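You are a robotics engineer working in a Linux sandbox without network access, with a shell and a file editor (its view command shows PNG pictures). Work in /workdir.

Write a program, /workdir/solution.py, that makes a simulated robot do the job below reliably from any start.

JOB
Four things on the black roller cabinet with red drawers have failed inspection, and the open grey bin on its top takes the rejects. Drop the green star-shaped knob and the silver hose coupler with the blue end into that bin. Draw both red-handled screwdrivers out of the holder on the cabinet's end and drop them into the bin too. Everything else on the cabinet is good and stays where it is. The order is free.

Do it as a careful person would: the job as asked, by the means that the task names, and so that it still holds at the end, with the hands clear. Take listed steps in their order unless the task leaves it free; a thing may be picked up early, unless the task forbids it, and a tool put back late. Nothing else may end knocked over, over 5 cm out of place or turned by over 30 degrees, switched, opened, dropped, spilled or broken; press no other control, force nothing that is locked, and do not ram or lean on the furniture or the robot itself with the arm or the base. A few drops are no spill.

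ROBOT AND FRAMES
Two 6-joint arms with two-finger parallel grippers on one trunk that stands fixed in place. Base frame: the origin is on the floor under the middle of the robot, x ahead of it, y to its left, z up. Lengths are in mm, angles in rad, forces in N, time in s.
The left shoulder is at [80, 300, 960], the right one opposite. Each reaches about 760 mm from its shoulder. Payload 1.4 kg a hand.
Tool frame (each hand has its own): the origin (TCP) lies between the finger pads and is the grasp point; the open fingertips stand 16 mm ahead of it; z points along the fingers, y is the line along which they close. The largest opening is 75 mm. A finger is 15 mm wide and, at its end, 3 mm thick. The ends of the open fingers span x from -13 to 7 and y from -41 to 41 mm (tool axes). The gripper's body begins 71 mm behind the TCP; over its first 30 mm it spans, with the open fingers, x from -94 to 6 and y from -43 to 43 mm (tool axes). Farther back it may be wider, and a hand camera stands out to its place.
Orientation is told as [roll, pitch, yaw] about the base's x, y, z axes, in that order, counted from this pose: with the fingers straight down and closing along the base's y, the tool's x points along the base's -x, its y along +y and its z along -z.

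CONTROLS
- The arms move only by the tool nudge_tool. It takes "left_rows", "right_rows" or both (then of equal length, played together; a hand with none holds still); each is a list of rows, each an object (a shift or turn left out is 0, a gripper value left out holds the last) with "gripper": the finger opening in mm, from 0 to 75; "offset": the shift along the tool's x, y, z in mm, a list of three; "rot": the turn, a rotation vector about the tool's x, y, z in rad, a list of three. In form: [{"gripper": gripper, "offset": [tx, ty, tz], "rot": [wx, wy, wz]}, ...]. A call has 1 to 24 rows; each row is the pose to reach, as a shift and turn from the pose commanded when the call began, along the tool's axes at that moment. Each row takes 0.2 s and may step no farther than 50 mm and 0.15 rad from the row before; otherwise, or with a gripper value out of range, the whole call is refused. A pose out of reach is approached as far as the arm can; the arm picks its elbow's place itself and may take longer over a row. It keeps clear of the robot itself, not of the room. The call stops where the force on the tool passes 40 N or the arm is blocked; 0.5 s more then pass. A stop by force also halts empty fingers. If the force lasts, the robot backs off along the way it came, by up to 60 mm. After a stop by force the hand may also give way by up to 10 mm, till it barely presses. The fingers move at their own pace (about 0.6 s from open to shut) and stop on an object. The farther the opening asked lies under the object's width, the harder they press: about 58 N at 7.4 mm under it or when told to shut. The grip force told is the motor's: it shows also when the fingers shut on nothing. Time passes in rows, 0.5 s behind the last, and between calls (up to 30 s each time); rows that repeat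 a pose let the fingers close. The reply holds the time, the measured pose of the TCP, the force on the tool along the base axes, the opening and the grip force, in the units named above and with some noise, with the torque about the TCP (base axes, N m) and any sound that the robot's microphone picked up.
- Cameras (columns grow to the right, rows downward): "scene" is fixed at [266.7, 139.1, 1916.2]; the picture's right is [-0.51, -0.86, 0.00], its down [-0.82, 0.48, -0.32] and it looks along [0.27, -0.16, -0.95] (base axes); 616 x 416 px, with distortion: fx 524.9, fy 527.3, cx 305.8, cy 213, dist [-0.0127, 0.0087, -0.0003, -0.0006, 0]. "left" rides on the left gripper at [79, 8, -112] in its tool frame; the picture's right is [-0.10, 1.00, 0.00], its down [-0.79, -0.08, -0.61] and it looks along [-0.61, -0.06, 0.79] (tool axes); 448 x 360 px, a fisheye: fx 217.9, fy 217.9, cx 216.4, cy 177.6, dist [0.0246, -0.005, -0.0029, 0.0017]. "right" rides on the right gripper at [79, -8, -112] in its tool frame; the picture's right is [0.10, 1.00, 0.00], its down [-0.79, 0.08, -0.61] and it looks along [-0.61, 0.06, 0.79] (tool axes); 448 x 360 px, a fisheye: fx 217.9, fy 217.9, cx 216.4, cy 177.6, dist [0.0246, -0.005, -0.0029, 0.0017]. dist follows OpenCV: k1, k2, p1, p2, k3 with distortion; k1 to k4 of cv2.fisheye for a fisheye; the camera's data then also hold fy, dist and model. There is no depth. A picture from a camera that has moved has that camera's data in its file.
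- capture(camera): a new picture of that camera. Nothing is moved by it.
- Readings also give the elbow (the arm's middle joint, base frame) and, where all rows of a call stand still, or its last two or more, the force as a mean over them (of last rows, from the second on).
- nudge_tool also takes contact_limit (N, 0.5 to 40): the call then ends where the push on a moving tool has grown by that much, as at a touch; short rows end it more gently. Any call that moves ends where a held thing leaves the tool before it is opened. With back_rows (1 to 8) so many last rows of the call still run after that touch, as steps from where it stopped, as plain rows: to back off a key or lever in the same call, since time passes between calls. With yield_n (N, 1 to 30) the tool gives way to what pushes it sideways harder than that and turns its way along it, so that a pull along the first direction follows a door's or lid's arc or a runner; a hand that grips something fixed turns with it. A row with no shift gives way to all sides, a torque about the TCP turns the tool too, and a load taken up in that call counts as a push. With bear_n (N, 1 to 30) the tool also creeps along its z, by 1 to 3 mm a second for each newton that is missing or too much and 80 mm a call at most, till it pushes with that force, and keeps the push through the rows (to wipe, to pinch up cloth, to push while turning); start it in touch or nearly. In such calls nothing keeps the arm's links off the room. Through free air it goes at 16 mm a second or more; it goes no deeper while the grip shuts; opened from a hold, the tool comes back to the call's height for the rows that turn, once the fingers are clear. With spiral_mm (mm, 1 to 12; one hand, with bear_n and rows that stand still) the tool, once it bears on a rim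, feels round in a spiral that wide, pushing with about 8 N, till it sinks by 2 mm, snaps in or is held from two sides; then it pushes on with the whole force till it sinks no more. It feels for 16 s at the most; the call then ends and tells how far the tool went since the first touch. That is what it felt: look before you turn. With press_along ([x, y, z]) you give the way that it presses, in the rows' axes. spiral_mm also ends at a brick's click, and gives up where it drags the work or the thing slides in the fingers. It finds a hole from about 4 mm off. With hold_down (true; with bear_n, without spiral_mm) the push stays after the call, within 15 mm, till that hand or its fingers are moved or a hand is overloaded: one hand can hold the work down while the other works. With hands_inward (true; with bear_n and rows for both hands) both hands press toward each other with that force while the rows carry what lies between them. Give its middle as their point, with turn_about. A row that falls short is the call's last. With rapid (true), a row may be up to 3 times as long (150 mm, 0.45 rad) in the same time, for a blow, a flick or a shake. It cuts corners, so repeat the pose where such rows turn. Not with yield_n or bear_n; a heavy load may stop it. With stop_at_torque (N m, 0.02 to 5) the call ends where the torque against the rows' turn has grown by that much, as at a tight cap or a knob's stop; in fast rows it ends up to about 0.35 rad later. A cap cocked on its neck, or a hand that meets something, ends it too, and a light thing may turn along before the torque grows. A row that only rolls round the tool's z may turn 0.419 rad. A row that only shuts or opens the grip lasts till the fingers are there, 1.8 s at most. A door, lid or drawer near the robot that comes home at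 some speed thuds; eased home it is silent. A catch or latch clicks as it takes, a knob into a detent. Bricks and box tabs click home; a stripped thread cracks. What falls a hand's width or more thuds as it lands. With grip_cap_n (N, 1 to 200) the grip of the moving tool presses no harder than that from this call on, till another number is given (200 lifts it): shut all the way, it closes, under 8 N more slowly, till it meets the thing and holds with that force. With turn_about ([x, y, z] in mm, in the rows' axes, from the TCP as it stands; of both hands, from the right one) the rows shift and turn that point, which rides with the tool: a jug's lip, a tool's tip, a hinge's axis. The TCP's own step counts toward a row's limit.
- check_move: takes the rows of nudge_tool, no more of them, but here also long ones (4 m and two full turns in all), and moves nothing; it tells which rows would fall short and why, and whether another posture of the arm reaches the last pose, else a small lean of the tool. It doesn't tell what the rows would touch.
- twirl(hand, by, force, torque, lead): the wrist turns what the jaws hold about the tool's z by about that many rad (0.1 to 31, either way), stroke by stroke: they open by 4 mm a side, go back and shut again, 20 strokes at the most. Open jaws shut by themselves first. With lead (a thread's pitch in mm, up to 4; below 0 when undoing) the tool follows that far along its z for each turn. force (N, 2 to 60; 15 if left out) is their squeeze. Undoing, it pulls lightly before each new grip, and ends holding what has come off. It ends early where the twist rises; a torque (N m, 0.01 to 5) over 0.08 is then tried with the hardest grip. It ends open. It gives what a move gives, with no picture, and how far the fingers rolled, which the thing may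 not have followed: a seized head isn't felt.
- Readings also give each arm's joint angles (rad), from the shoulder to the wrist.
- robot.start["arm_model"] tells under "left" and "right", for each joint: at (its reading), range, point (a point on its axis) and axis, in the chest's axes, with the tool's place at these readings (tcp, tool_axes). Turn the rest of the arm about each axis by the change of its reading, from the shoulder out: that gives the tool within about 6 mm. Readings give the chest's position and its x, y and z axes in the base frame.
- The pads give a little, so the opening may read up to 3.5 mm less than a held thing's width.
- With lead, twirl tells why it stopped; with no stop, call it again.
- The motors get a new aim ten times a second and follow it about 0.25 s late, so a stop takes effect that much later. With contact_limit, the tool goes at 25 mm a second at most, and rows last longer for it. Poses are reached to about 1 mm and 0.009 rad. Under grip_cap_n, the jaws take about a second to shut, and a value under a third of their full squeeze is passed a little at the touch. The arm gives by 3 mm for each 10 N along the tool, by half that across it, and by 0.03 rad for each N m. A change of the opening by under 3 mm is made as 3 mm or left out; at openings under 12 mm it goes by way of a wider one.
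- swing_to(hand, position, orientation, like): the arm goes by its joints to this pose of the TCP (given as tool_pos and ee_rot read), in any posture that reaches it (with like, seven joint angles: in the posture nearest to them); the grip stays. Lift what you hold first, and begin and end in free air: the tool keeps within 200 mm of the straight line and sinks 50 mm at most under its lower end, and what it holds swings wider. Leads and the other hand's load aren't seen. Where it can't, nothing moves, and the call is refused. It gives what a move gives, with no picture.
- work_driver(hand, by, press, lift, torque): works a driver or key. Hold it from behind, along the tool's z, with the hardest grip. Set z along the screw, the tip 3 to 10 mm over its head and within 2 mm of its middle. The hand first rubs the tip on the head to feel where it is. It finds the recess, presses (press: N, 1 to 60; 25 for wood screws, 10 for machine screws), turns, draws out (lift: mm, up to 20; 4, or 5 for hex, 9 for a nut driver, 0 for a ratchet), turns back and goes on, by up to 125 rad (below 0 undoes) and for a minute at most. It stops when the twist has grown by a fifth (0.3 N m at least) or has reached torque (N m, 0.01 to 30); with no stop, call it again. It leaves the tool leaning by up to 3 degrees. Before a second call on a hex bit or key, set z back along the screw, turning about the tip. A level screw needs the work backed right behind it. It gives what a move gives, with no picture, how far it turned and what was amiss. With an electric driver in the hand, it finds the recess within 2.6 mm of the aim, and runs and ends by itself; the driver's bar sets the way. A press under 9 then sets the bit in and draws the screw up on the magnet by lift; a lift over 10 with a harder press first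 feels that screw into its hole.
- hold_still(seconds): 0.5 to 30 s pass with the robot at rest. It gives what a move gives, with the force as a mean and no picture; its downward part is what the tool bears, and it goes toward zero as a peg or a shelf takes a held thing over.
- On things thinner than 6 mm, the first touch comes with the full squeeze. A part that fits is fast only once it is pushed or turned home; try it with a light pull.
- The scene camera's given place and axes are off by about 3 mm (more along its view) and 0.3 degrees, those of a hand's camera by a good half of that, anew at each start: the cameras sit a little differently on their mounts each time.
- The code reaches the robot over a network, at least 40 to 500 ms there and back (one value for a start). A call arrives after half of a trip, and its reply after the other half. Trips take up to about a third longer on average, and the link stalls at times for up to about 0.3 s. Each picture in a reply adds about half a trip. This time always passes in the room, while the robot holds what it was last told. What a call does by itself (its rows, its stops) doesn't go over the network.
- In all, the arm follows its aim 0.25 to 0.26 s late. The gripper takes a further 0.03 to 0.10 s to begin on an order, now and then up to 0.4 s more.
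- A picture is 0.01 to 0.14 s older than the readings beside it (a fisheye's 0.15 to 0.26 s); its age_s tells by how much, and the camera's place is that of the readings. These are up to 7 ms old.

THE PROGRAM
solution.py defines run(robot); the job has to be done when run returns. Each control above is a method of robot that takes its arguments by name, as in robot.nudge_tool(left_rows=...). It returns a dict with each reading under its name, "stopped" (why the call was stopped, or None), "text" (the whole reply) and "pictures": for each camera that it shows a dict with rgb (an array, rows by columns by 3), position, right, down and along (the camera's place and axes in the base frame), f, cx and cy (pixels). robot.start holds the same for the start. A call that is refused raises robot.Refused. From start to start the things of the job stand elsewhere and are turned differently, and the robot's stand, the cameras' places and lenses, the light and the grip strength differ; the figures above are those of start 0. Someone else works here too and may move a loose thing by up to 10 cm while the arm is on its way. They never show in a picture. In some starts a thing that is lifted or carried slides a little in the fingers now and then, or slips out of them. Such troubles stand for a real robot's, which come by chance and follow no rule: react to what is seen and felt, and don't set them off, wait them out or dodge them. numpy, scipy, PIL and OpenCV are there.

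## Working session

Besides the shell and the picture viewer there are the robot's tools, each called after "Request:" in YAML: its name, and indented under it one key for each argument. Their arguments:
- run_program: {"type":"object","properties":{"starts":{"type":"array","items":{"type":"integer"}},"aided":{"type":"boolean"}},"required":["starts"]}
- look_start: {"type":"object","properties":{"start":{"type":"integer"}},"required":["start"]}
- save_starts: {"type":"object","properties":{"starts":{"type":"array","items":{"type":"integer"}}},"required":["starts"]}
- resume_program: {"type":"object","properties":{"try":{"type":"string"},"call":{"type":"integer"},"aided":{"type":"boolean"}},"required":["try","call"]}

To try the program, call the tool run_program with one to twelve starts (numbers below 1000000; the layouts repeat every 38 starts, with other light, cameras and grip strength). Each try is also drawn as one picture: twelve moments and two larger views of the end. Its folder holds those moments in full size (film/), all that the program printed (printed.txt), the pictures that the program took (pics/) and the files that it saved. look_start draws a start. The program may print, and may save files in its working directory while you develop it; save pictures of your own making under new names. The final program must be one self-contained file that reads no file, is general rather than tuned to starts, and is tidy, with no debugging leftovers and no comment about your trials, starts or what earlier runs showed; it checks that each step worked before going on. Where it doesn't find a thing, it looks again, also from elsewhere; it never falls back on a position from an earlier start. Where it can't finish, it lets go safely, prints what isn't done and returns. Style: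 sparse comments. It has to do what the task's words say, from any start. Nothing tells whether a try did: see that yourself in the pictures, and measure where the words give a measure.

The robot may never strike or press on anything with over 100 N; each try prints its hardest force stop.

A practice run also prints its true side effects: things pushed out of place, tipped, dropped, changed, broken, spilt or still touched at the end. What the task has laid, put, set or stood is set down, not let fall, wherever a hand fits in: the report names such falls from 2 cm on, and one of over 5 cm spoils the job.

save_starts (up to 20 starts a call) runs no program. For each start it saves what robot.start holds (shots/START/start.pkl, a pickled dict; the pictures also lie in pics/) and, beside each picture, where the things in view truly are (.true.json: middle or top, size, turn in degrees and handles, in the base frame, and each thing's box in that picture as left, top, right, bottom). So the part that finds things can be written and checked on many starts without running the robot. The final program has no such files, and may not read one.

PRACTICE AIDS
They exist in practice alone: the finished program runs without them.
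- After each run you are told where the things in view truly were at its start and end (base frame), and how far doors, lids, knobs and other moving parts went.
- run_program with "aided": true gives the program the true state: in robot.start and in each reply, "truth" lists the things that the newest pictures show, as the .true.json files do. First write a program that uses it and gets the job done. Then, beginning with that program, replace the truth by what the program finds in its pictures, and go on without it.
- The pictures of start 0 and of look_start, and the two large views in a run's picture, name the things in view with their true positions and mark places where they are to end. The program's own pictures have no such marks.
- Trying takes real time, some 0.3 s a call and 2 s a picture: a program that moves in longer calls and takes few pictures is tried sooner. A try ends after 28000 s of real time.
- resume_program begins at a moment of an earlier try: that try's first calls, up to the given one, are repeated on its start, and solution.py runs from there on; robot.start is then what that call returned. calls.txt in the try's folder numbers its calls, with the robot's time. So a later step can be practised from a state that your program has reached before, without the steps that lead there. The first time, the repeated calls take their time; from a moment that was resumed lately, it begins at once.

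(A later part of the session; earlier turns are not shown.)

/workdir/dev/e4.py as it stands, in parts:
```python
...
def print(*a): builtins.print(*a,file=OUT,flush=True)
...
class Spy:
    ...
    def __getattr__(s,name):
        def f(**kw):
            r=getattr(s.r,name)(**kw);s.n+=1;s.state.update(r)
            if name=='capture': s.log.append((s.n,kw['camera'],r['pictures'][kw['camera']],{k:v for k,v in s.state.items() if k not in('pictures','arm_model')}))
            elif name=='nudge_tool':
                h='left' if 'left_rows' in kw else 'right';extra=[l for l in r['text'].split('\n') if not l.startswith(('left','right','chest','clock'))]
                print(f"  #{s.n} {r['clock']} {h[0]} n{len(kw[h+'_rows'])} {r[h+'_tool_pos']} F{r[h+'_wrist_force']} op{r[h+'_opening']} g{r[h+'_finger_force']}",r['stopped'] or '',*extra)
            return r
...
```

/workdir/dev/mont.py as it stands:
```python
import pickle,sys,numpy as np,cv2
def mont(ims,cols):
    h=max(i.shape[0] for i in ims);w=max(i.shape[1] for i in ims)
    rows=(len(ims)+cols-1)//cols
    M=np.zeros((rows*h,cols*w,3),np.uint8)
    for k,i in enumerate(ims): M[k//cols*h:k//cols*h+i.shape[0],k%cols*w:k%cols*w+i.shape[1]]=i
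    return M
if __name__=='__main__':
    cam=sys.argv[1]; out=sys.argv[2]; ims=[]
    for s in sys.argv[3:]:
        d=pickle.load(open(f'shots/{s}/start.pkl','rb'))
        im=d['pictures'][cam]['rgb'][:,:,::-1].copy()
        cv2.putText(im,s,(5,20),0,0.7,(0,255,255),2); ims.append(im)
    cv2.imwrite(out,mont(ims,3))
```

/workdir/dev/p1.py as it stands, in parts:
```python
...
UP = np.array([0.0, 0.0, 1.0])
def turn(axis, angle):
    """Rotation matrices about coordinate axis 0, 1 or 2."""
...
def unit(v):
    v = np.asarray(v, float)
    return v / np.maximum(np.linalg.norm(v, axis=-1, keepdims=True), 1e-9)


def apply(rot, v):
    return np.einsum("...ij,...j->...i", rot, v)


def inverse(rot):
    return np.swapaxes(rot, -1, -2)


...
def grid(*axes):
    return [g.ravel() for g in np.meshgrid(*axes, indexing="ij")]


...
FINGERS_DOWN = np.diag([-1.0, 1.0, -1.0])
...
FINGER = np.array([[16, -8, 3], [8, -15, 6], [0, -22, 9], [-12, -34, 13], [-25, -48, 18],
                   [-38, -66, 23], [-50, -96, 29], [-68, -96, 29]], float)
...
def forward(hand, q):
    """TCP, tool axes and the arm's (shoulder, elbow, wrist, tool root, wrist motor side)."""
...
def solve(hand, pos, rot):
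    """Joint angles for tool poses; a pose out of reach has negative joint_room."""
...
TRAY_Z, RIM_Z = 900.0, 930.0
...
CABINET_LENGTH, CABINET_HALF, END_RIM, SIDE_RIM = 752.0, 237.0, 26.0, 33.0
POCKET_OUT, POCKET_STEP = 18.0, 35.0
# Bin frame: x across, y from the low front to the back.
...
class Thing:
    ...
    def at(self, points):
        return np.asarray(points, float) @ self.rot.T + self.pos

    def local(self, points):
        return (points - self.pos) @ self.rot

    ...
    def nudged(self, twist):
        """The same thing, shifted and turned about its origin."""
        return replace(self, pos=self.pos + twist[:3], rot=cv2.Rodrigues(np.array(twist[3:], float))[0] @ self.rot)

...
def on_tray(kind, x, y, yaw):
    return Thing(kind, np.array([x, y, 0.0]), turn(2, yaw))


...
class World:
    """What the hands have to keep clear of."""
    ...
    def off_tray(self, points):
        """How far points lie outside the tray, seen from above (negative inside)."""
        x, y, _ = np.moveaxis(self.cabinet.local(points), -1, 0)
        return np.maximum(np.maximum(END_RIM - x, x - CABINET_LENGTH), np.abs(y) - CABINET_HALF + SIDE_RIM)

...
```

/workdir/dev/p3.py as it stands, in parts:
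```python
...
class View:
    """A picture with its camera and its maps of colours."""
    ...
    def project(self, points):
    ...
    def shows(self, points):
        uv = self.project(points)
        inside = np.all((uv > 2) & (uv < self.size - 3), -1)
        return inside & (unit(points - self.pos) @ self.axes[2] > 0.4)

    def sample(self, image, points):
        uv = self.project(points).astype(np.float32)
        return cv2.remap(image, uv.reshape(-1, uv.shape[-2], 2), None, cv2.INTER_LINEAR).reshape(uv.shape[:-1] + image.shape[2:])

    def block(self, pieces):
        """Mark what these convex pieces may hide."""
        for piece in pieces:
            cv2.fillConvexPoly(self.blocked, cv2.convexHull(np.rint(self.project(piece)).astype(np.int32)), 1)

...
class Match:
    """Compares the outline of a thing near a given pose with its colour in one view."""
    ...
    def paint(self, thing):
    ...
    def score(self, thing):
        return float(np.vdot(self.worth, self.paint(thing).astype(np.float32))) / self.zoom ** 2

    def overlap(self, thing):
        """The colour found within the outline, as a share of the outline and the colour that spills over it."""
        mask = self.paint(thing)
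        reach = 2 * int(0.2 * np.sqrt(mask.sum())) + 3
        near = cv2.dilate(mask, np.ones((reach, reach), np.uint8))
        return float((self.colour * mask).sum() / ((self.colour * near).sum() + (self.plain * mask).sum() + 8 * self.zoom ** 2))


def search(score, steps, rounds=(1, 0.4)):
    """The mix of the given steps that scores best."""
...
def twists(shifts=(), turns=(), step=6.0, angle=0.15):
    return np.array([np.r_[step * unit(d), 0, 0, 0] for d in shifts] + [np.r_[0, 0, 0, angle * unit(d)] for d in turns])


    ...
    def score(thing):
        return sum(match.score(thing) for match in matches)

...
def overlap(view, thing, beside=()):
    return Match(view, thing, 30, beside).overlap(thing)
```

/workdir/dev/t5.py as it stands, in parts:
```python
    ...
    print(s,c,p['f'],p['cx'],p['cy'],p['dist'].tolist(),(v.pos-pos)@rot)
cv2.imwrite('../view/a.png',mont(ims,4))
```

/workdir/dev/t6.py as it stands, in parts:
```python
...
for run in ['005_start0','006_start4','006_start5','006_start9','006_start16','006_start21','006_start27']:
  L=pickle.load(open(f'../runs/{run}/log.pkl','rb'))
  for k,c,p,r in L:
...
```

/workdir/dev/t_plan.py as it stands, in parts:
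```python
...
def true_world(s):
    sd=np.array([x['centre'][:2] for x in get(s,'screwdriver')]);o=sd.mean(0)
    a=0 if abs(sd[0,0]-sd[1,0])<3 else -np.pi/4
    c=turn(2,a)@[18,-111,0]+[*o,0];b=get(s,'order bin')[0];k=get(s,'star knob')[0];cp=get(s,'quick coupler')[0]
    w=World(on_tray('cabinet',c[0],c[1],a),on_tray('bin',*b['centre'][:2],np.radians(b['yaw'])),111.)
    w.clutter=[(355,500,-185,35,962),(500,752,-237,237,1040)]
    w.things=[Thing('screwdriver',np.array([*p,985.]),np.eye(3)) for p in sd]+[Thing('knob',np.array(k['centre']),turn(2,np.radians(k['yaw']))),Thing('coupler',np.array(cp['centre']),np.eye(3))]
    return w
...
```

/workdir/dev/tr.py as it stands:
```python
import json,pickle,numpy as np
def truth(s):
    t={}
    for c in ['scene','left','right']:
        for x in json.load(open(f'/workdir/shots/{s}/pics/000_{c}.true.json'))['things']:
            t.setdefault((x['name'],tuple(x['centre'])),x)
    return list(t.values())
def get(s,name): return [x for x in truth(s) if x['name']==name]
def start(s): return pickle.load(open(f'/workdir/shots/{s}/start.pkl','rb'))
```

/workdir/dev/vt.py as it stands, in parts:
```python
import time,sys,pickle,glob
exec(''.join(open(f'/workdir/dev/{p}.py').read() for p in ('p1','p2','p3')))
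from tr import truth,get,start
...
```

```bash
cd /workdir/dev && cat > t8.py <<'E'
from vt import *
from t_plan import true_world
def edge_pts():
    P,Tn=[],[]
    for y in(-237,-204,204,237):
        for x in np.arange(30,520,8): P.append((x,y,930));Tn.append((1,0,0))
    for x in(0,26):
        for y in np.arange(-200,201,8): P.append((x,y,930));Tn.append((0,1,0))
    return np.array(P,float),np.array(Tn,float)
EP,ET=edge_pts()
out=[];ims=[]
for run in sys.argv[1:]:
  s=int(run.split('start')[1]);w=true_world(s)
  P=w.cabinet.at(EP);P2=w.cabinet.at(EP+ET)
  a,b=w.things[:2];d=b.pos-a.pos
  T=[Thing('pair',a.pos+d/2,turn(2,np.arctan2(d[1],d[0])-np.pi/2)),replace(w.things[2],rot=w.things[2].rot@turn(2,np.pi/7)),w.things[3],w.bin]
  for k,c,p,r in pickle.load(open(f'../runs/{run}/log.pkl','rb')):
    if c=='scene': continue
    v=View(p);pos=np.array(r[c+'_tool_pos']);rot=Rotation.from_euler('xyz',r[c+'_ee_rot']).as_matrix()@FINGERS_DOWN
    fing=[np.array([(x,sd*y,z) for z,low,th in FINGER for x in(low,7) for y in(36,39+th)]) for sd in(-1,1)]+[np.array([(x,y,z) for x in(-96,8) for y in(-60,60) for z in(-68,-100)])]
    v.block([f@rot.T+pos for f in fing])
    lg=cv2.GaussianBlur(np.log(v.light+10),(0,0),.6);G=np.dstack([cv2.Sobel(lg,cv2.CV_32F,1,0)/8,cv2.Sobel(lg,cv2.CV_32F,0,1)/8])*(1-v.blocked[...,None])
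    G=G.astype(np.float32)
    TT=[t for t in T if v.shows(t.pos+(950*UP if t.kind=='bin' else 0))]
    M=[Match(v,t,45) for t in TT];wt=[1/np.sqrt(m.paint(t).sum()/m.zoom**2) for m,t in zip(M,TT)]
    p0,A0=v.pos.copy(),v.axes.copy();mid=np.mean([t.pos[:2] for t in T],0);mid=np.r_[mid,930]
    def put(x):
        R=cv2.Rodrigues(x[3:].copy())[0];v.pos=R@(p0-mid)+mid+x[:3];v.axes=A0@R.T
    def sil(x):
        put(x);return sum(k*m.score(t) for k,m,t in zip(wt,M,TT))
    def edge():
        dd=unit(v.project(P2)-v.project(P));g=v.sample(G,P);return np.minimum(np.abs(g[:,0]*dd[:,1]-g[:,1]*dd[:,0]),.08).sum()
    x=search(sil,np.diag([5,5,5,.03,.03,.03]),(1,1,.5))
    st=np.diag([2,2,2,.015,.015,.015])
    x=x+search(lambda y:sil(x+y)+2.5*edge(),st,(1,1,.5,.5));put(x)
    R=cv2.Rodrigues(x[3:].copy())[0];tp=R@(pos-mid)+mid+x[:3];tr=R@rot
    q=solve(c,pos,rot);dq=solve(c,tp,tr)-q
    o=[m.overlap(t) for m,t in zip(M,TT)]
    out.append((run,c,k,q,dq,pos,rot,tp,tr,o))
    print(run[4:],c[0],k,'q',np.degrees(q).round().astype(int),'dq',np.degrees(dq),'dp',tp-pos,np.round(o,2).tolist())
    if len(out)%9==1:
        z=2;im=cv2.resize(p['rgb'][:,:,::-1],None,fx=z,fy=z)
        for u in v.project(P): cv2.circle(im,tuple(np.rint((u+.5)*z-.5).astype(int).tolist()),1,(0,255,255),-1)
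        ims.append(im[:560])
pickle.dump(out,open('pnp.pkl','wb'));cv2.imwrite('../view/a.png',mont(ims[:6],2))
E
python3 t8.py 007_start21 007_start27
```

```text
start21 l 8 q [-59   7  77  72 -34 106] dq [-1.8 -0.8  2.1 -0.1 -1.9  0.3] dp [-8.3 -2.  -2.4] [0.84, 0.88, 0.79, 0.8]
start21 l 10 q [-59   7  76  72 -34 106] dq [-1.7 -0.8  2.5 -0.6 -2.   0.2] dp [-7.7 -1.9 -4.3] [0.83, 0.88, 0.79, 0.79]
start21 l 12 q [-59   7  76  72 -34 106] dq [-2.  -0.6  2.1 -0.4 -1.9  0.4] dp [-8.6 -4.3 -3.9] [0.83, 0.88, 0.81, 0.78]
start21 l 14 q [-59   8  76  72 -34 106] dq [-2.  -0.3  1.5  0.3 -1.8  0.3] dp [-8.8 -4.4 -3.1] [0.84, 0.89, 0.81, 0.79]
start21 l 16 q [-59   7  76  72 -34 106] dq [-2.  -0.5  1.9 -0.1 -2.   0.2] dp [-8.5 -3.8 -3.6] [0.84, 0.89, 0.77, 0.79]
start21 l 18 q [-59   7  76  72 -34 106] dq [-2.1 -0.4  1.9 -0.  -2.1  0.1] dp [-8.7 -3.8 -3.7] [0.84, 0.88, 0.75, 0.79]
start21 l 20 q [-59   7  76  72 -34 106] dq [-2.5 -1.1  3.4 -1.2 -2.6  0.2] dp [-10.5  -4.2  -5.1] [0.83, 0.89, 0.82, 0.79]
start21 l 22 q [-59   7  76  73 -34 106] dq [-2.  -0.8  2.4 -0.5 -1.9  0.3] dp [-8.9 -3.4 -3.8] [0.83, 0.88, 0.8, 0.79]
start21 l 24 q [-59   7  76  72 -34 106] dq [-2.5 -1.2  3.7 -1.5 -2.6  0.1] dp [-10.4  -4.3  -5.9] [0.83, 0.88, 0.85, 0.78]
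start21 l 26 q [-59   7  76  72 -34 106] dq [-1.9 -0.5  2.  -0.2 -1.7  0.3] dp [-8.4 -3.7 -3.8] [0.84, 0.88, 0.79, 0.77]
start21 l 28 q [-59   8  76  72 -35 106] dq [-2.1 -1.1  3.1 -0.9 -2.3  0.4] dp [-9.5 -3.2 -4.7] [0.84, 0.88, 0.85, 0.79]
start21 l 30 q [-59   8  76  72 -34 106] dq [-2.  -0.2  1.2  0.5 -2.   0.3] dp [-8.3 -4.1 -2.5] [0.84, 0.89, 0.76, 0.79]
start21 l 32 q [-59   7  76  73 -34 105] dq [-2.2 -0.8  2.5 -0.4 -2.2  0.2] dp [-9.8 -3.9 -4.1] [0.83, 0.88, 0.79, 0.79]
start21 l 34 q [-27   8  72  71   9 105] dq [-0.9  0.1 -1.   1.6 -0.9  1.1] dp [-4.6 -2.1  2.2] [0.82, 0.88, 0.75, 0.79]
start21 l 36 q [-59   8  76  71 -34 106] dq [-1.6 -1.7  3.8 -2.1 -1.6  0.4] dp [-7.7 -1.6 -4.6] [0.84, 0.88, 0.88, 0.77]
start21 l 38 q [-25   8  66  76  10 107] dq [-1.1 -0.1 -1.3  2.  -1.3  0.9] dp [-6.2 -1.5  5.2] [0.84, 0.88, 0.71, 0.79]
start21 l 41 q [ -39   11   77   64  -11 -110] dq [ 0.2  0.5 -0.2  1.1 -0.6  0.2] dp [-0.1  4.1 -5. ] [0.82, 0.89, 0.77]
start21 l 44 q [-59   8  74  73 -34 105] dq [-1.7 -1.5  3.7 -1.4 -1.9  0.5] dp [-8.  -0.9 -5.2] [0.82, 0.88, 0.86, 0.8]
start21 l 46 q [-53   6  75  72 -26  68] dq [-0.8  0.3  0.2  0.3 -0.6  1.5] dp [-1.7 -3.2 -1.9] [0.89, 0.88, 0.81, 0.78]
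start21 l 48 q [-60  19  75  71 -31 103] dq [-1.1  0.   1.3 -0.5 -1.4  0.6] dp [-4.5 -2.8 -3.8] [0.85, 0.89, 0.0, 0.78]
start21 l 51 q [ -26   15   62   77    9 -103] dq [-1.  -2.   3.7 -1.4 -2.1  1.3] dp [-8.   1.7 -7.3] [0.83, 0.89, 0.87, 0.79]
start21 l 54 q [-61  18  76  68 -40 104] dq [-1.2 -0.4  2.2 -1.1 -1.5  0.6] dp [-5.4 -2.6 -4.4] [0.82, 0.88, 0.89, 0.78]
start21 l 56 q [-57   9  83  65 -25 107] dq [-1.2 -0.4  1.6 -0.7 -1.1  1.1] dp [-5.  -3.  -3.7] [0.86, 0.89, 0.0, 0.8]
start21 l 58 q [-27   9  73  69   8 105] dq [-0.7 -0.3  0.1  0.9 -0.6  1.6] dp [-4.3 -1.7  0.7] [0.83, 0.89, 0.73, 0.78]
start21 l 60 q [-56   9  84  63 -24 107] dq [-1.1 -0.4  1.5 -0.7 -1.1  0.9] dp [-4.6 -2.7 -3.2] [0.85, 0.9, 0.64, 0.81]
start21 r 64 q [ 24  13  62  77 -17 104] dq [ 0.3 -6.   9.1 -7.3  0.9  2.7] dp [-4.6 -2.9  0.6] [0.75, 0.87, 0.89, 0.81]
start21 r 66 q [ 24  12  68  70 -17 104] dq [ 0.5 -5.6  8.6 -6.9  1.   2.9] dp [-5.7 -2.2  0.4] [0.79, 0.87, 0.92, 0.81]
start21 r 68 q [ -1  18  79  69 -54 106] dq [-0.2 -3.4  4.7 -4.3  0.3  2.4] dp [-5.2 -2.   0.7] [0.84, 0.8, 0.9, 0.91]
start21 r 70 q [38 12 63 75  1 93] dq [ 2.5 -3.1  4.6 -4.2  2.9  4. ] dp [-5.3  7.8  3.1] [0.82, 0.86, 0.87, 0.79]
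start21 r 72 q [25  7 84 55 -9 84] dq [ 1.5 -3.   3.6 -3.8  2.1  3.3] dp [-2.7  4.3  5.9] [0.8, 0.86, 0.94, 0.82]
start21 r 74 q [ 24  13  60  78 -17 104] dq [ 0.5 -5.4  8.5 -7.   0.7  2.4] dp [-4.6 -0.3  0.7] [0.75, 0.86, 0.86, 0.83]
start21 r 76 q [38 12 62 76  1 93] dq [ 2.5 -2.9  4.3 -4.2  2.9  4.4] dp [-4.3  8.4  3.7] [0.82, 0.86, 0.87, 0.8]
start21 r 79 q [ 35  14  70  66 -13 -98] dq [ 2.6  2.6 -5.3  2.7  2.2  2.9] dp [-3.7 14.4  7.2] [0.86, 0.83, 0.87]
start21 r 81 q [ 45   2  86  57  11 -92] dq [ 3.7 -2.6  4.8 -4.5  3.6  4.6] dp [-13.8   9.   -2.1] [0.82, 0.84, 0.9]
start21 r 83 q [  24    0   92   53  -26 -102] dq [ 2.4 -2.1  1.1 -1.4  2.4  3.7] dp [-8.9  6.8  7.8] [0.82, 0.8, 0.88]
start21 r 86 q [ 17  16  76  63 -29  99] dq [ 0.3 -3.9  5.9 -5.6  0.7  2.7] dp [-3.1 -0.5  0.9] [0.83, 0.85, 0.91, 0.79]
start21 r 89 q [ 33  13  67  69  -6 -99] dq [ 2.6 -1.8  2.  -2.5  2.4  4. ] dp [-8.2  9.3  5.6] [0.84, 0.82, 0.86]
start21 r 92 q [ 17  16  77  61 -28 100] dq [-0.2 -5.3  9.2 -8.4 -0.3  2.6] dp [-5.3 -2.9 -1.8] [0.83, 0.85, 0.93, 0.79]
start27 l 7 q [   4    4   79   75   36 -100] dq [ 0.1 -1.7  1.2 -0.4  0.5  2. ] dp [-7.6 -1.   4.2] [0.86, 0.84, 0.84, 0.92]
start27 l 9 q [   4    5   78   76   36 -101] dq [-0.6 -0.6 -1.4  1.4 -0.6  0.8] dp [-5.5 -3.   7.3] [0.83, 0.86, 0.85, 0.93]
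start27 l 11 q [   4    5   78   76   36 -100] dq [-0.3 -1.  -0.   0.5  0.2  1.4] dp [-6.4 -3.   5.1] [0.85, 0.86, 0.86, 0.93]
start27 l 13 q [   4    6   78   76   36 -100] dq [-0.5 -0.9 -0.1  0.5  0.1  1.2] dp [-6.1 -3.5  5.2] [0.86, 0.85, 0.85, 0.93]
start27 l 15 q [   4    5   78   76   36 -100] dq [-0.6 -1.4  0.3  0.2 -0.1  1.4] dp [-7.8 -4.   5.7] [0.86, 0.85, 0.85, 0.92]
start27 l 17 q [   4    5   78   76   36 -100] dq [-0.3 -0.9 -0.3  0.8  0.1  1.5] dp [-6.6 -2.9  5.7] [0.85, 0.85, 0.86, 0.93]
start27 l 19 q [   4    5   78   76   36 -100] dq [-1.1 -1.1 -0.8  0.9 -0.7  0.5] dp [-7.1 -6.   7.6] [0.86, 0.84, 0.83, 0.93]
start27 l 21 q [   4    5   78   76   36 -100] dq [-0.6 -0.8 -0.5  0.7 -0.1  1.2] dp [-5.9 -3.8  5.4] [0.87, 0.85, 0.86, 0.92]
start27 l 23 q [   4    5   78   75   36 -100] dq [-0.3 -1.5  0.7 -0.1  0.2  1.7] dp [-7.5 -3.1  5.1] [0.86, 0.83, 0.86, 0.93]
start27 l 25 q [   4    5   78   75   37 -101] dq [ 0.  -0.9 -0.   0.6  0.7  2.2] dp [-6.6 -1.9  5.4] [0.85, 0.85, 0.85, 0.93]
start27 l 27 q [   4    5   78   76   36 -100] dq [-0.4 -0.4 -0.9  1.1 -0.1  1.2] dp [-4.9 -2.5  5.4] [0.85, 0.87, 0.84, 0.92]
start27 l 29 q [   4    5   78   76   36 -100] dq [-0.8 -1.2 -0.2  0.5 -0.4  1. ] dp [-7.1 -4.6  6.6] [0.87, 0.84, 0.84, 0.93]
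start27 l 31 q [   4    5   78   76   36 -101] dq [-0.6 -0.7 -1.   1.2 -0.4  0.8] dp [-5.9 -3.6  6.9] [0.85, 0.85, 0.84, 0.92]
start27 l 34 q [-32   8  70  76  -8 105] dq [ 0.2  0.4 -1.5  1.7  0.2  2.6] dp [-0.7  0.7  3.7] [0.77, 0.86, 0.85, 0.92]
start27 l 37 q [ -33    2   73   75   -9 -105] dq [-1.4 -0.3  0.9 -0.  -1.1  0.8] dp [-6.  -3.8 -4.3] [0.79, 0.87, 0.9, 0.93]
start27 l 39 q [  19   -1   97   71   46 -106] dq [ 0.1  0.2 -2.4  2.8  0.4  1.9] dp [-3.1 -1.2 10. ] [0.86, 0.82, 0.76, 0.93]
start27 l 41 q [ -27    2   86   63   -5 -101] dq [-1.  -0.4  0.7  0.1 -0.6  1.2] dp [-5.8 -2.5 -2.9] [0.8, 0.89, 0.92, 0.93]
start27 l 44 q [-57   4  79  75 -39 108] dq [-2.  -0.3  2.5 -0.4 -2.3  0.5] dp [-7.1 -4.6 -5.8] [0.8, 0.86, 0.78, 0.91]
start27 l 47 q [ 13   2  86  73  39 -70] dq [-0.7 -2.9  1.6 -0.2 -0.5  0.6] dp [-11.1  -5.5   5.4] [0.9, 0.82, 0.87, 0.92]
start27 l 50 q [-55  16  79  74 -34 108] dq [ 0.7 -0.5  0.6 -0.3  1.   2.7] dp [ 1.2  1.6 -1.8] [0.87, 0.85, 0.94, 0.91]
start27 l 53 q [ -30    2   79   69   -8 -103] dq [-1.4 -0.4  1.1 -0.3 -0.9  1.2] dp [-6.6 -4.5 -4.5] [0.8, 0.87, 0.9, 0.92]
start27 l 56 q [-56  16  79  72 -42 108] dq [-0.5 -1.1  2.8 -1.5 -0.9  2. ] dp [-3.3  0.3 -4.2] [0.82, 0.88, 0.0, 0.91]
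start27 l 58 q [-41   5  85  63 -21 100] dq [-0.3 -0.8  1.3 -0.4 -0.1  2.5] dp [-2.7 -0.7 -1.3] [0.86, 0.88, 0.9, 0.93]
start27 l 61 q [   2    5   86   66   35 -102] dq [-0.2 -0.5 -0.1  0.6  0.4  1.8] dp [-5.1 -2.4  3.3] [0.87, 0.87, 0.84, 0.93]
start27 l 64 q [-48   8  87  62 -31  94] dq [-0.1 -1.2  2.5 -1.4 -0.4  2.6] dp [-2.   1.9 -3.4] [0.84, 0.88, 0.94, 0.93]
start27 r 68 q [ 22   0  91  52 -21 106] dq [-2.   0.5  0.5  1.1 -2.6 -1.7] dp [-0.4 -7.7 -5.9] [0.81, 0.88, 0.91, 0.92]
start27 r 70 q [ 25  23  59  68 -25 108] dq [-1.6  0.2  1.1  0.6 -2.1 -1.8] dp [ 0.2 -8.3 -6.3] [0.83, 0.89, 0.85, 0.94]
start27 r 73 q [ 30   6  78  59 -23 -98] dq [-1.2  1.9 -2.2  2.9 -2.3 -1.4] dp [ 1.4 -2.2 -4.7] [0.81, 0.89, 0.87]
start27 r 76 q [ 54   9  78  55  17 100] dq [-2.7 -1.3  4.4 -2.7 -3.3 -4.9] dp [  4.9 -12.2 -16. ] [0.86, 0.77, 0.67, 0.91]
start27 r 78 q [34 16 73 56 -3 91] dq [-1.5  0.1  1.3  0.1 -2.3 -2.5] dp [-0.8 -7.3 -9.2] [0.83, 0.84, 0.9, 0.95]
start27 r 80 q [35 12 64 69 -2 92] dq [-0.8  0.5  0.3  0.9 -1.  -1.7] dp [-0.5 -4.4 -8.1] [0.8, 0.88, 0.87, 0.93]
start27 r 82 q [ 54   8  78  56  17 100] dq [-1.9 -0.5  2.6 -1.  -2.1 -4.1] dp [  2.9  -9.9 -14. ] [0.86, 0.76, 0.79, 0.92]
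start27 r 85 q [  41   14   76   55  -11 -112] dq [-1.1  1.7 -2.8  3.6 -1.9 -1.6] dp [ 1.  -3.1 -3.3] [0.84, 0.91, 0.95]
start27 r 87 q [  51    5   91   43   13 -108] dq [-1.9  1.6 -1.6  2.4 -3.2 -1.6] dp [  5.4  -2.7 -10.2] [0.85, 0.89, 0.92, 0.76]
start27 r 89 q [ 34   8  83  49 -20 -95] dq [-1.   1.8 -2.5  3.2 -2.  -1.4] dp [ 1.2 -1.8 -4. ] [0.81, 0.9, 0.88]
start27 r 92 q [ 26  24  65  61 -24 108] dq [-1.4  0.3  0.7  0.9 -2.5 -1.7] dp [-1.4 -7.1 -5. ] [0.8, 0.91, 0.79, 0.95]
start27 r 95 q [  51    5   91   42   13 -108] dq [-1.7  1.9 -2.1  2.8 -2.9 -1.6] dp [ 5.4 -1.8 -9.6] [0.87, 0.87, 0.93, 0.76]
start27 r 98 q [ 27  24  66  59 -24 109] dq [-1.  -0.3  2.6 -0.9 -2.  -1.6] dp [-2.2 -5.5 -9.1] [0.85, 0.9, 0.72, 0.95]
```

View /workdir/view/a.png

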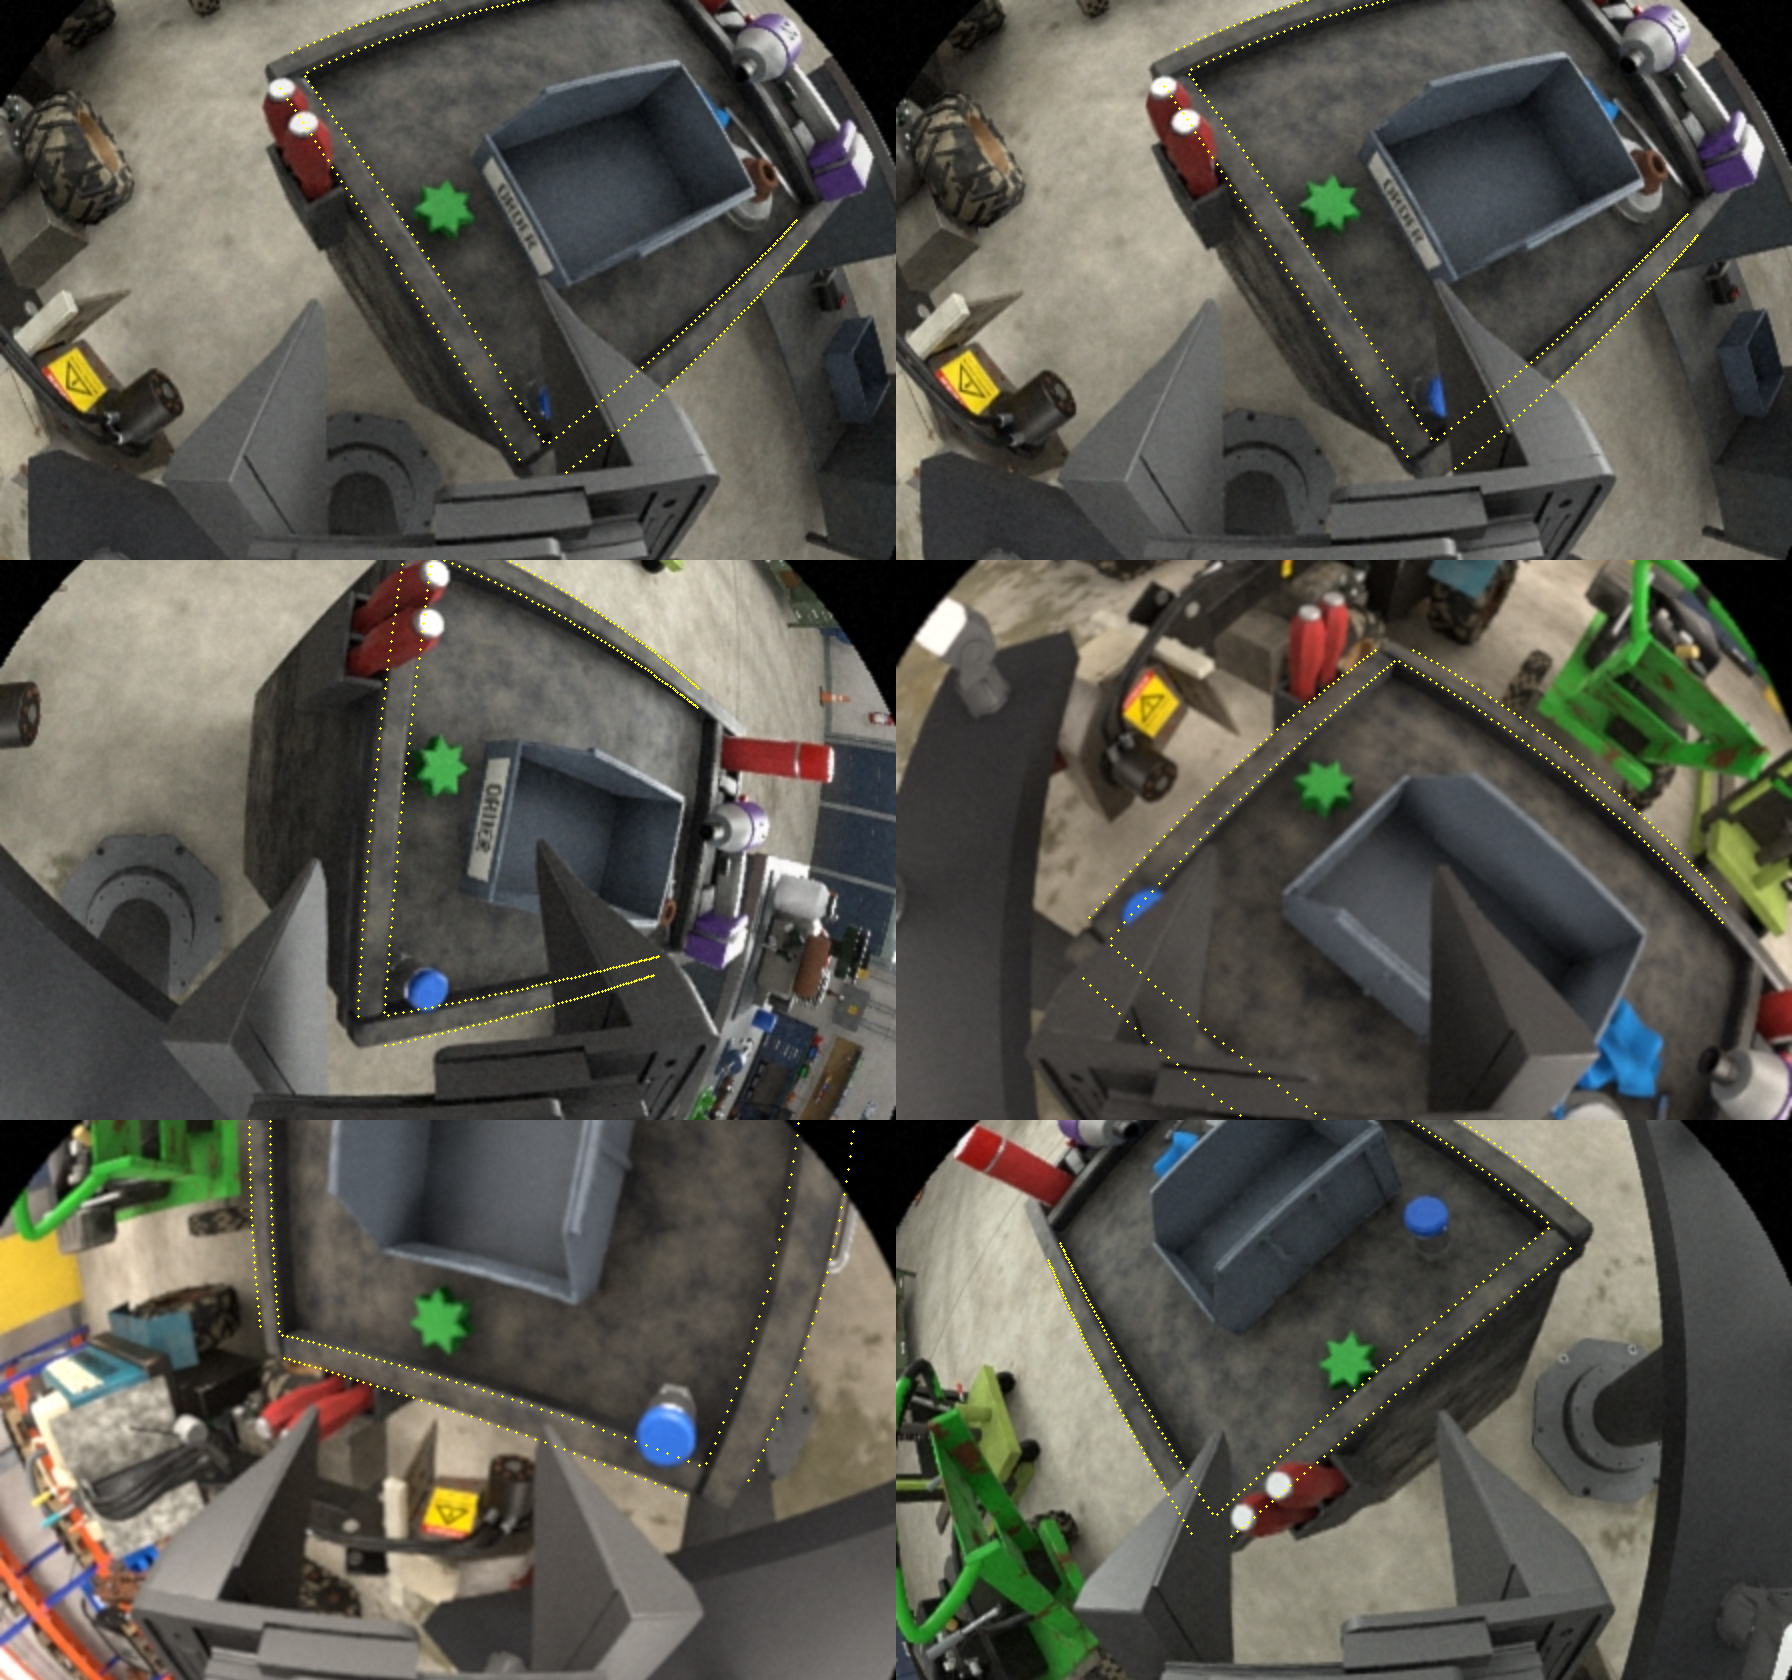

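```bash
cd /workdir/dev && cat > t9.py <<'E'
from vt import *
from scipy.optimize import least_squares
D=pickle.load(open('pnp.pkl','rb'))
def res(d,p):
    run,c,k,q,dq,pos,rot,tp,tr,o=d
    p2,R2,_=forward(c,q+p[:6]);p2=p2+R2@p[6:9];R2=R2@cv2.Rodrigues(p[9:12].copy())[0]
    mid=np.array([520,0,930.]);l=(mid-tp)@tr
    return np.r_[p2+R2@l-mid,Rotation.from_matrix(R2@tr.T).as_rotvec()*150]
for key in sorted({d[:2] for d in D}):
    S=[d for d in D if d[:2]==key and not(d[1]=='left' and 8<d[2]<33)]
    for name,pri in (('joints',np.r_[[.04]*6,[1.7]*3,[.003]*3]),('mount',np.r_[[1e-4]*6,[10]*3,[.05]*3]),('both',np.r_[[.04]*6,[10]*3,[.05]*3])):
        p=least_squares(lambda p:np.r_[np.concatenate([res(d,p) for d in S]),p/pri],np.zeros(12),x_scale=pri,loss='soft_l1').x
        R=np.array([res(d,p) for d in S]);R0=np.array([res(d,0*p) for d in S])
        print(key,name,'before',np.sqrt((R0**2).mean(0)),'after',np.sqrt((R**2).mean(0)),'dq',np.degrees(p[:6]),'cam',p[6:9],np.degrees(p[9:]))
E
python3 t9.py
```

```text
('007_start21', 'left') joints before [5.2 3.4 3.7 4.4 2.  3.5] after [1.2 1.6 2.4 0.9 1.5 1.3] dq [-0.4 -0.2  0.3  0.6 -0.8  1.5] cam [-4.4  1.   0.3] [-0.2  0.   0. ]
('007_start21', 'left') mount before [5.2 3.4 3.7 4.4 2.  3.5] after [2.8 2.6 3.6 1.8 1.6 1.9] dq [ 0.  0.  0.  0. -0.  0.] cam [-5.8  0.2 -1. ] [0.4 0.5 2.1]
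('007_start21', 'left') both before [5.2 3.4 3.7 4.4 2.  3.5] after [1.1 1.6 2.3 0.9 1.5 1.4] dq [-0.4  0.1 -0.2  1.  -0.7  0.6] cam [-5.2  0.9  0.6] [-0.4  0.2  0.9]
('007_start21', 'right') joints before [5.1 6.2 7.9 4.  5.7 5.5] after [1.4 1.4 1.9 2.1 2.1 1.4] dq [ 0.8 -1.8  2.9 -3.5  0.4  2.6] cam [-4.4 -3.  -3.1] [-1.1 -0.   0. ]
('007_start21', 'right') mount before [5.1 6.2 7.9 4.  5.7 5.5] after [2.3 8.9 5.8 4.  5.3 3.1] dq [ 0. -0. -0. -0. -0.  0.] cam [ 0.8 -3.  -2.6] [-2.8  0.1  0.8]
('007_start21', 'right') both before [5.1 6.2 7.9 4.  5.7 5.5] after [1.3 1.3 1.9 2.1 2.4 1.5] dq [ 0.8 -1.5  2.6 -3.4  0.4  0.9] cam [-4.3 -2.9 -4.3] [-1.4 -0.1  1.7]
('007_start27', 'left') joints before [6.9 2.9 6.1 3.8 2.4 4.6] after [0.9 0.9 2.2 1.4 2.4 1.1] dq [ 0.4 -0.2  0.4  0.2  0.8  2.7] cam [ 2.3  0.2 -1.4] [0.1 0.  0. ]
('007_start27', 'left') mount before [6.9 2.9 6.1 3.8 2.4 4.6] after [2.8 1.7 5.2 1.2 1.6 1.8] dq [-0.  0.  0.  0.  0.  0.] cam [ 1.1  1.7 -1.8] [-0.1  0.4  2.8]
('007_start27', 'left') both before [6.9 2.9 6.1 3.8 2.4 4.6] after [0.9 0.9 2.2 1.3 2.5 1. ] dq [ 0.4 -0.2  0.5  0.1  0.8  1.1] cam [ 2.6  1.9 -1.9] [0.2 0.  1.6]
('007_start27', 'right') joints before [ 4.9  4.5 11.6  2.8  4.9  4.2] after [2.2 1.2 1.7 1.  1.4 1.6] dq [-1.4  0.7 -0.5  1.9 -2.2 -1.9] cam [-1.7 -1.2  2.6] [-0.4 -0.1 -0. ]
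('007_start27', 'right') mount before [ 4.9  4.5 11.6  2.8  4.9  4.2] after [4.3 6.2 7.2 3.3 4.9 4.6] dq [ 0.  0.  0.  0. -0.  0.] cam [-7.5 -1.3  4. ] [0.8 0.4 0.4]
('007_start27', 'right') both before [ 4.9  4.5 11.6  2.8  4.9  4.2] after [2.1 1.3 1.7 1.1 1.2 1.6] dq [-1.5  0.7 -0.6  2.  -2.3 -0.8] cam [-1.7 -2.5  3.5] [-0.5 -0.1 -1.1]
```

```bash
cd /workdir/dev && cat > p3b.py <<'E'


# ---------------------------------------------------------------- finding

def rim_contrast(view):
    """A function that scores cabinet poses by the picture's edges along the rims."""
    shade = np.log(view.light + 10).astype(np.float32)
    slope = np.dstack([cv2.Sobel(shade, cv2.CV_32F, 1, 0), cv2.Sobel(shade, cv2.CV_32F, 0, 1)]) / 8
    inner = CABINET_HALF - SIDE_RIM
    sides = np.stack(grid(np.arange(20, 500, 12.0), (-CABINET_HALF, -inner, inner, CABINET_HALF), (RIM_Z,)), -1)
    end = np.stack(grid((0.0, END_RIM), np.arange(-inner, inner, 12.0), (RIM_Z,)), -1)
    points = np.r_[sides, end]
    ahead = np.r_[sides + [1, 0, 0], end + [0, 1, 0]]

    def contrast(pos, rot):
        a, b = (p @ inverse(rot) + pos[..., None, :] for p in (points, ahead))
        along, seen = unit(view.project(b) - view.project(a)), view.sample(slope, a)
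        return np.sqrt(np.abs(seen[..., 0] * along[..., 1] - seen[..., 1] * along[..., 0])).mean(-1)

    return contrast


def find_cabinet(view):
    """The cabinet's frame and the holder's place across it, from the two handles and the rims; or None."""
    pairs = []
    for place, area in view.blobs("red", 975):
        if 300 < area < 7000 and np.hypot(*place[:2]) < 1000:
            seeds = [Thing("pair", np.r_[place[:2], SEATED_Z] + turn(2, yaw) @ [0, side, 0], turn(2, yaw))
                     for yaw in np.arange(8) * np.pi / 8 for side in (0, -17, 17)]
            pair, _ = fit([view], seeds, lambda _: twists(LEVEL, [UP], angle=0.3))
            pairs.append((overlap(view, pair), pair))
    contrast, found = rim_contrast(view), []
    for quality, pair in sorted(pairs, key=lambda entry: -entry[0])[:3]:
        if quality < 0.5:
            break
        flip, yaw, across = grid((0, np.pi), np.arange(-0.24, 0.25, 0.015), np.arange(-180, 181, 4.0))
        rot = turn(2, flip + yaw) @ pair.rot
        pos = pair.pos * [1, 1, 0] + apply(rot, np.c_[POCKET_OUT + 0 * yaw, -across, 0 * yaw])
        best = np.argmax(contrast(pos, rot))
        coarse = Thing("cabinet", pos[best], rot[best])

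        def score(twist):
            cabinet = coarse.nudged(twist)
            return contrast(cabinet.pos, cabinet.rot) - 1e-3 * (cabinet.local(pair.pos)[0] + POCKET_OUT) ** 2

        twist = search(score, twists(LEVEL, [UP], 2, 0.01))
        cabinet = coarse.nudged(twist)
        found.append((quality * score(twist), cabinet, cabinet.local(pair.pos)[1]))
    return max(found, key=lambda entry: entry[0])[1:] if found else None


def fit_bin(views, seeds):
    """The best fit of the bin, tried with its low front at either end."""
    def steps(_):
        return twists(LEVEL, [UP], angle=0.08)

    best = fit(views, seeds, steps, margin=60)[0]
    return fit(views, [best, best.nudged([0, 0, 0, 0, 0, np.pi])], steps)[0]


def find_bin(view, world):
    blobs = [(area, place) for place, area in view.blobs("slate", 950) if area > 8000 and world.off_tray(place) < 0]
    if not blobs:
        return None
    place = max(blobs, key=lambda entry: entry[0])[1]
    found = fit_bin([view], [on_tray("bin", *place[:2], yaw) for yaw in np.arange(12) * np.pi / 12])
    return found if overlap(view, found) > 0.6 else None
E
sed -i 's/^POCKET_OUT, POCKET_STEP = 18.0, 35.0/POCKET_OUT, POCKET_STEP, SEATED_Z = 18.0, 35.0, 985.0/' p1.py
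sed -i "s/('p1','p2','p3')/('p1','p2','p3','p3b')/" vt.py
cat > t10.py <<'E'
from vt import *
from t_plan import true_world
def yaw(t): return np.degrees(np.arctan2(t.rot[1,0],t.rot[0,0]))
pics=[(s,start(s)['pictures']['scene']) for s in range(38)]
for f in sorted(glob.glob('../runs/00[567]*/log.pkl')):
    pics.append((int(f.split('start')[1].split('/')[0]),pickle.load(open(f,'rb'))[0][2]))
for s,p in pics:
    w=true_world(s);v=View(p);t0=time.time()
    r=find_cabinet(v)
    if not r: print(s,'no cabinet');continue
    c,hy=r;W=World(c,None,hy);b=find_bin(v,W);t1=time.time()
    k,_=fit([v],[w.things[2].nudged([0,0,0,0,0,np.pi/7])],lambda s:twists(LEVEL,[UP]));cp,_=fit([v],[w.things[3]],lambda s:twists(LEVEL))
    sh=(k.pos-w.things[2].pos)[:2]
    b1,s1=fit([v],[b],lambda s:twists(LEVEL,[UP],angle=.05));b2,s2=fit([v],[b.nudged([0,0,0,0,0,np.pi])],lambda s:twists(LEVEL,[UP],angle=.05))
    print(s,'shift',sh,'cab',(c.pos-w.cabinet.pos)[:2]-sh,f'{yaw(c)-yaw(w.cabinet):.1f} hy{hy:.0f} ctr{rim_contrast(v)(c.pos,c.rot):.3f}','cpl',(cp.pos-w.things[3].pos)[:2]-sh,'bin',(b.pos-w.bin.pos)[:2]-sh,f'{(yaw(b)-yaw(w.bin)+180)%360-180:.1f} o{overlap(v,b):.2f} m{s1-s2:.0f}',f'{t1-t0:.1f}s')
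E
python3 t10.py
```

```text
0 shift [ 0.5 -0.8] cab [-0.9  2. ] 0.0 hy111 ctr0.408 cpl [0.4 1. ] bin [1.7 0.1] -0.2 o0.95 m486 0.5s
1 shift [5.4 2. ] cab [-1.   2.7] -0.1 hy112 ctr0.339 cpl [-0.6  0.7] bin [1.  0.6] -0.4 o0.93 m535 0.6s
2 shift [-2.5 -0.3] cab [-5.1 -4.9] 0.3 hy118 ctr0.331 cpl [-0.4 -0.3] bin [-1.5  0.2] 1.0 o0.94 m473 0.3s
3 shift [ 1.2 -4. ] cab [-0.9 -0.3] -0.2 hy113 ctr0.352 cpl [ 0.6 -0.5] bin [ 0.3 -1. ] 0.4 o0.94 m466 0.6s
4 shift [6.6 1.9] cab [-0.5 -0.1] -0.1 hy109 ctr0.432 cpl [ 0.1 -0.8] bin [ 2.1 -0.8] 0.6 o0.92 m201 0.6s
5 shift [2.5 4.1] cab [-1.4 -0.3] 0.1 hy113 ctr0.366 cpl [ 0.5 -1.7] bin [ 1.6 -1. ] 0.2 o0.93 m385 0.3s
6 shift [5.5 2.5] cab [-2.2 -0.2] 0.1 hy112 ctr0.413 cpl [-1.4 -0.9] bin [0.3 0.9] -0.4 o0.96 m402 0.8s
7 shift [ 0.1 -0.2] cab [-1.9  0.7] -0.2 hy112 ctr0.399 cpl [-1.7  0.5] bin [-0.6 -0.3] -0.6 o0.93 m438 0.5s
8 shift [10.6  0.5] cab [ 0.7 -0.3] -0.4 hy111 ctr0.343 cpl [-3.3  0.6] bin [-1.8 -0.9] -0.3 o0.93 m286 0.6s
9 shift [-1.2  0.6] cab [-1.1  1.8] 0.1 hy109 ctr0.413 cpl [-0.7 -1.1] bin [-1.3 -1.1] -0.0 o0.91 m131 0.3s
10 shift [-1.5  4.2] cab [-0.3  1.4] -0.1 hy111 ctr0.371 cpl [0.5 0.4] bin [1.8 1.3] 0.1 o0.95 m455 0.5s
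11 shift [-6.8 -1.6] cab [-0.8 -2.3] 0.0 hy115 ctr0.370 cpl [1.7 0.6] bin [2.7 2. ] -0.6 o0.93 m311 0.6s
12 shift [-2.   5.7] cab [-2.7 -3. ] -0.2 hy115 ctr0.381 cpl [-0.7 -1.8] bin [-0.5 -1.1] -0.3 o0.95 m434 0.4s
13 shift [ 2.3 -1.8] cab [-0.  -0.5] 0.3 hy113 ctr0.305 cpl [-0.3 -1.1] bin [ 1.4 -0.4] 0.5 o0.94 m349 0.6s
14 shift [-4.9  2.6] cab [-2.2  3.9] -0.0 hy105 ctr0.401 cpl [-1.8 -0.6] bin [ 0.6 -2.3] -1.2 o0.91 m417 0.3s
15 shift [0.3 1.5] cab [ 1.9 -1.4] -0.1 hy110 ctr0.362 cpl [ 0.5 -1.3] bin [ 3. -0.] 0.1 o0.94 m386 0.6s
16 shift [ 1.4 -2.9] cab [-1.8 -3. ] -0.1 hy117 ctr0.362 cpl [0.  1.8] bin [1.3 2.2] -0.3 o0.91 m253 0.3s
17 shift [1.4 4.7] cab [2.3 1.8] -0.2 hy110 ctr0.374 cpl [0.7 2.2] bin [-1.2 -0. ] -1.0 o0.90 m192 0.6s
18 shift [-1.7  1.2] cab [-1.9 -0.4] -0.1 hy111 ctr0.398 cpl [-1.1 -0.8] bin [-1.3 -0.6] 0.2 o0.97 m344 0.3s
19 shift [1.2 2.3] cab [2.3 1.5] -0.4 hy109 ctr0.425 cpl [0.5 0.5] bin [ 0.9 -1.4] -0.3 o0.91 m431 0.3s
20 shift [ 1.  -3.5] cab [0.5 0.1] -0.1 hy112 ctr0.362 cpl [-1.4  1.8] bin [-1.   0.6] -0.5 o0.95 m425 0.6s
21 shift [3.2 5.7] cab [ 0.7 -0.3] -0.2 hy111 ctr0.424 cpl [-0.2 -0.7] bin [ 1.6 -3.4] 0.5 o0.93 m333 0.3s
22 shift [6.7 3.3] cab [-1.   0.8] -0.1 hy111 ctr0.357 cpl [ 0.  -0.6] bin [1.6 3.1] -0.3 o0.92 m359 0.6s
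23 shift [-7.3  1.6] cab [0.9 0.6] 0.0 hy112 ctr0.402 cpl [ 1.7 -0.4] bin [ 3.3 -0.9] -0.6 o0.93 m328 0.6s
24 shift [3.7 9.5] cab [-2.5  0.3] -0.0 hy112 ctr0.376 cpl [-1.  -0.4] bin [-0.9 -0.1] 0.0 o0.96 m489 0.5s
25 shift [ 5.1 -6. ] cab [-0.4  2.3] 0.3 hy110 ctr0.327 cpl [-1.   0.6] bin [1.5 1.8] 0.6 o0.94 m255 0.4s
26 shift [-2.5  7.5] cab [-2.3 -5.8] 0.0 hy116 ctr0.378 cpl [-1.2 -1.6] bin [-0.1  0.4] -0.1 o0.95 m491 0.5s
27 shift [-0.8 -3.8] cab [-1.8 -0.1] -0.1 hy112 ctr0.368 cpl [-1.3  1.3] bin [ 0.4 -0.4] -0.2 o0.93 m202 0.4s
28 shift [-0.8  2.3] cab [0.4 1.9] -0.3 hy110 ctr0.377 cpl [-1.4 -0.1] bin [0.7 0.3] -0.4 o0.95 m231 0.3s
29 shift [ 4.2 -2. ] cab [-0.7  0.3] -0.1 hy111 ctr0.364 cpl [-2.   1.5] bin [-3.  0.] 0.2 o0.96 m252 0.3s
30 shift [3.7 4.4] cab [-20.1 -18.9] -0.2 hy140 ctr0.340 cpl [0.3 1.2] bin [3.4 2.7] -0.7 o0.93 m586 0.4s
31 shift [-0.1  4.7] cab [ 1.5 -2.2] 0.0 hy110 ctr0.407 cpl [ 1.1 -1.7] bin [ 0.3 -1.7] -0.3 o0.95 m149 0.3s
32 shift [ 7.6 -1. ] cab [0.6 0.6] -0.2 hy113 ctr0.354 cpl [-0.9 -2.3] bin [-0.3 -2.8] 0.1 o0.94 m259 0.4s
33 shift [-5.3  1.4] cab [3.1 0.9] -0.6 hy111 ctr0.380 cpl [0.1 1.9] bin [-0.2 -0.7] -0.8 o0.93 m176 0.6s
34 shift [ 4.  -1.8] cab [-0.  -0.6] -0.5 hy111 ctr0.350 cpl [-3.  -0.4] bin [0.1 0. ] -0.7 o0.94 m451 0.9s
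35 shift [-2.5 -0.5] cab [-1.2 -0.9] -0.1 hy113 ctr0.378 cpl [-0.5  1.6] bin [-0.7  0.7] -0.2 o0.95 m194 0.8s
36 shift [1.4 1.6] cab [0.1 2.9] 0.1 hy110 ctr0.389 cpl [0.8 2. ] bin [1.2 1.8] 0.3 o0.82 m336 0.3s
37 shift [-0.7 -0.6] cab [ 443.6 -449.1] 179.3 hy-158 ctr0.347 cpl [0.6 0.5] bin [ 0.1 -1.5] 0.1 o0.93 m282 0.6s
0 shift [ 0.4 -0.8] cab [-0.7  2. ] 0.0 hy111 ctr0.404 cpl [0.4 0.9] bin [1.7 0.1] -0.1 o0.95 m504 0.3s
16 shift [ 1.4 -3. ] cab [-1.8 -3. ] -0.1 hy117 ctr0.365 cpl [-0.   1.8] bin [-0.3  1.4] -0.7 o0.92 m299 0.3s
21 shift [3.5 5.7] cab [ 0.3 -0.5] -0.1 hy111 ctr0.416 cpl [-0.5 -0.8] bin [ 1.9 -4.1] -0.2 o0.95 m387 0.3s
27 shift [-1.2 -3.5] cab [-1.5 -0.9] -0.1 hy112 ctr0.367 cpl [-1.  1.] bin [ 0.9 -0.5] -0.5 o0.93 m204 0.4s
4 shift [7.  1.9] cab [-1.  -0.2] -0.1 hy109 ctr0.424 cpl [-0.3 -0.8] bin [ 1.4 -0.7] 0.2 o0.93 m225 0.7s
5 shift [2.5 4.2] cab [-1.6 -0.4] 0.0 hy113 ctr0.366 cpl [ 0.6 -1.6] bin [ 1.4 -1.2] 0.3 o0.93 m412 0.3s
9 shift [-1.   0.7] cab [-1.2  1.7] 0.1 hy109 ctr0.410 cpl [-0.9 -1.3] bin [-0.8 -0.7] -0.5 o0.91 m120 0.6s
21 shift [3.5 5.7] cab [ 0.3 -0.5] -0.1 hy111 ctr0.416 cpl [-0.5 -0.8] bin [ 1.7 -3.4] -0.0 o0.95 m387 0.3s
27 shift [-1.1 -3.5] cab [-1.4 -1. ] -0.1 hy112 ctr0.367 cpl [-1.1  0.9] bin [ 1.  -0.9] -0.5 o0.93 m213 0.4s
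```

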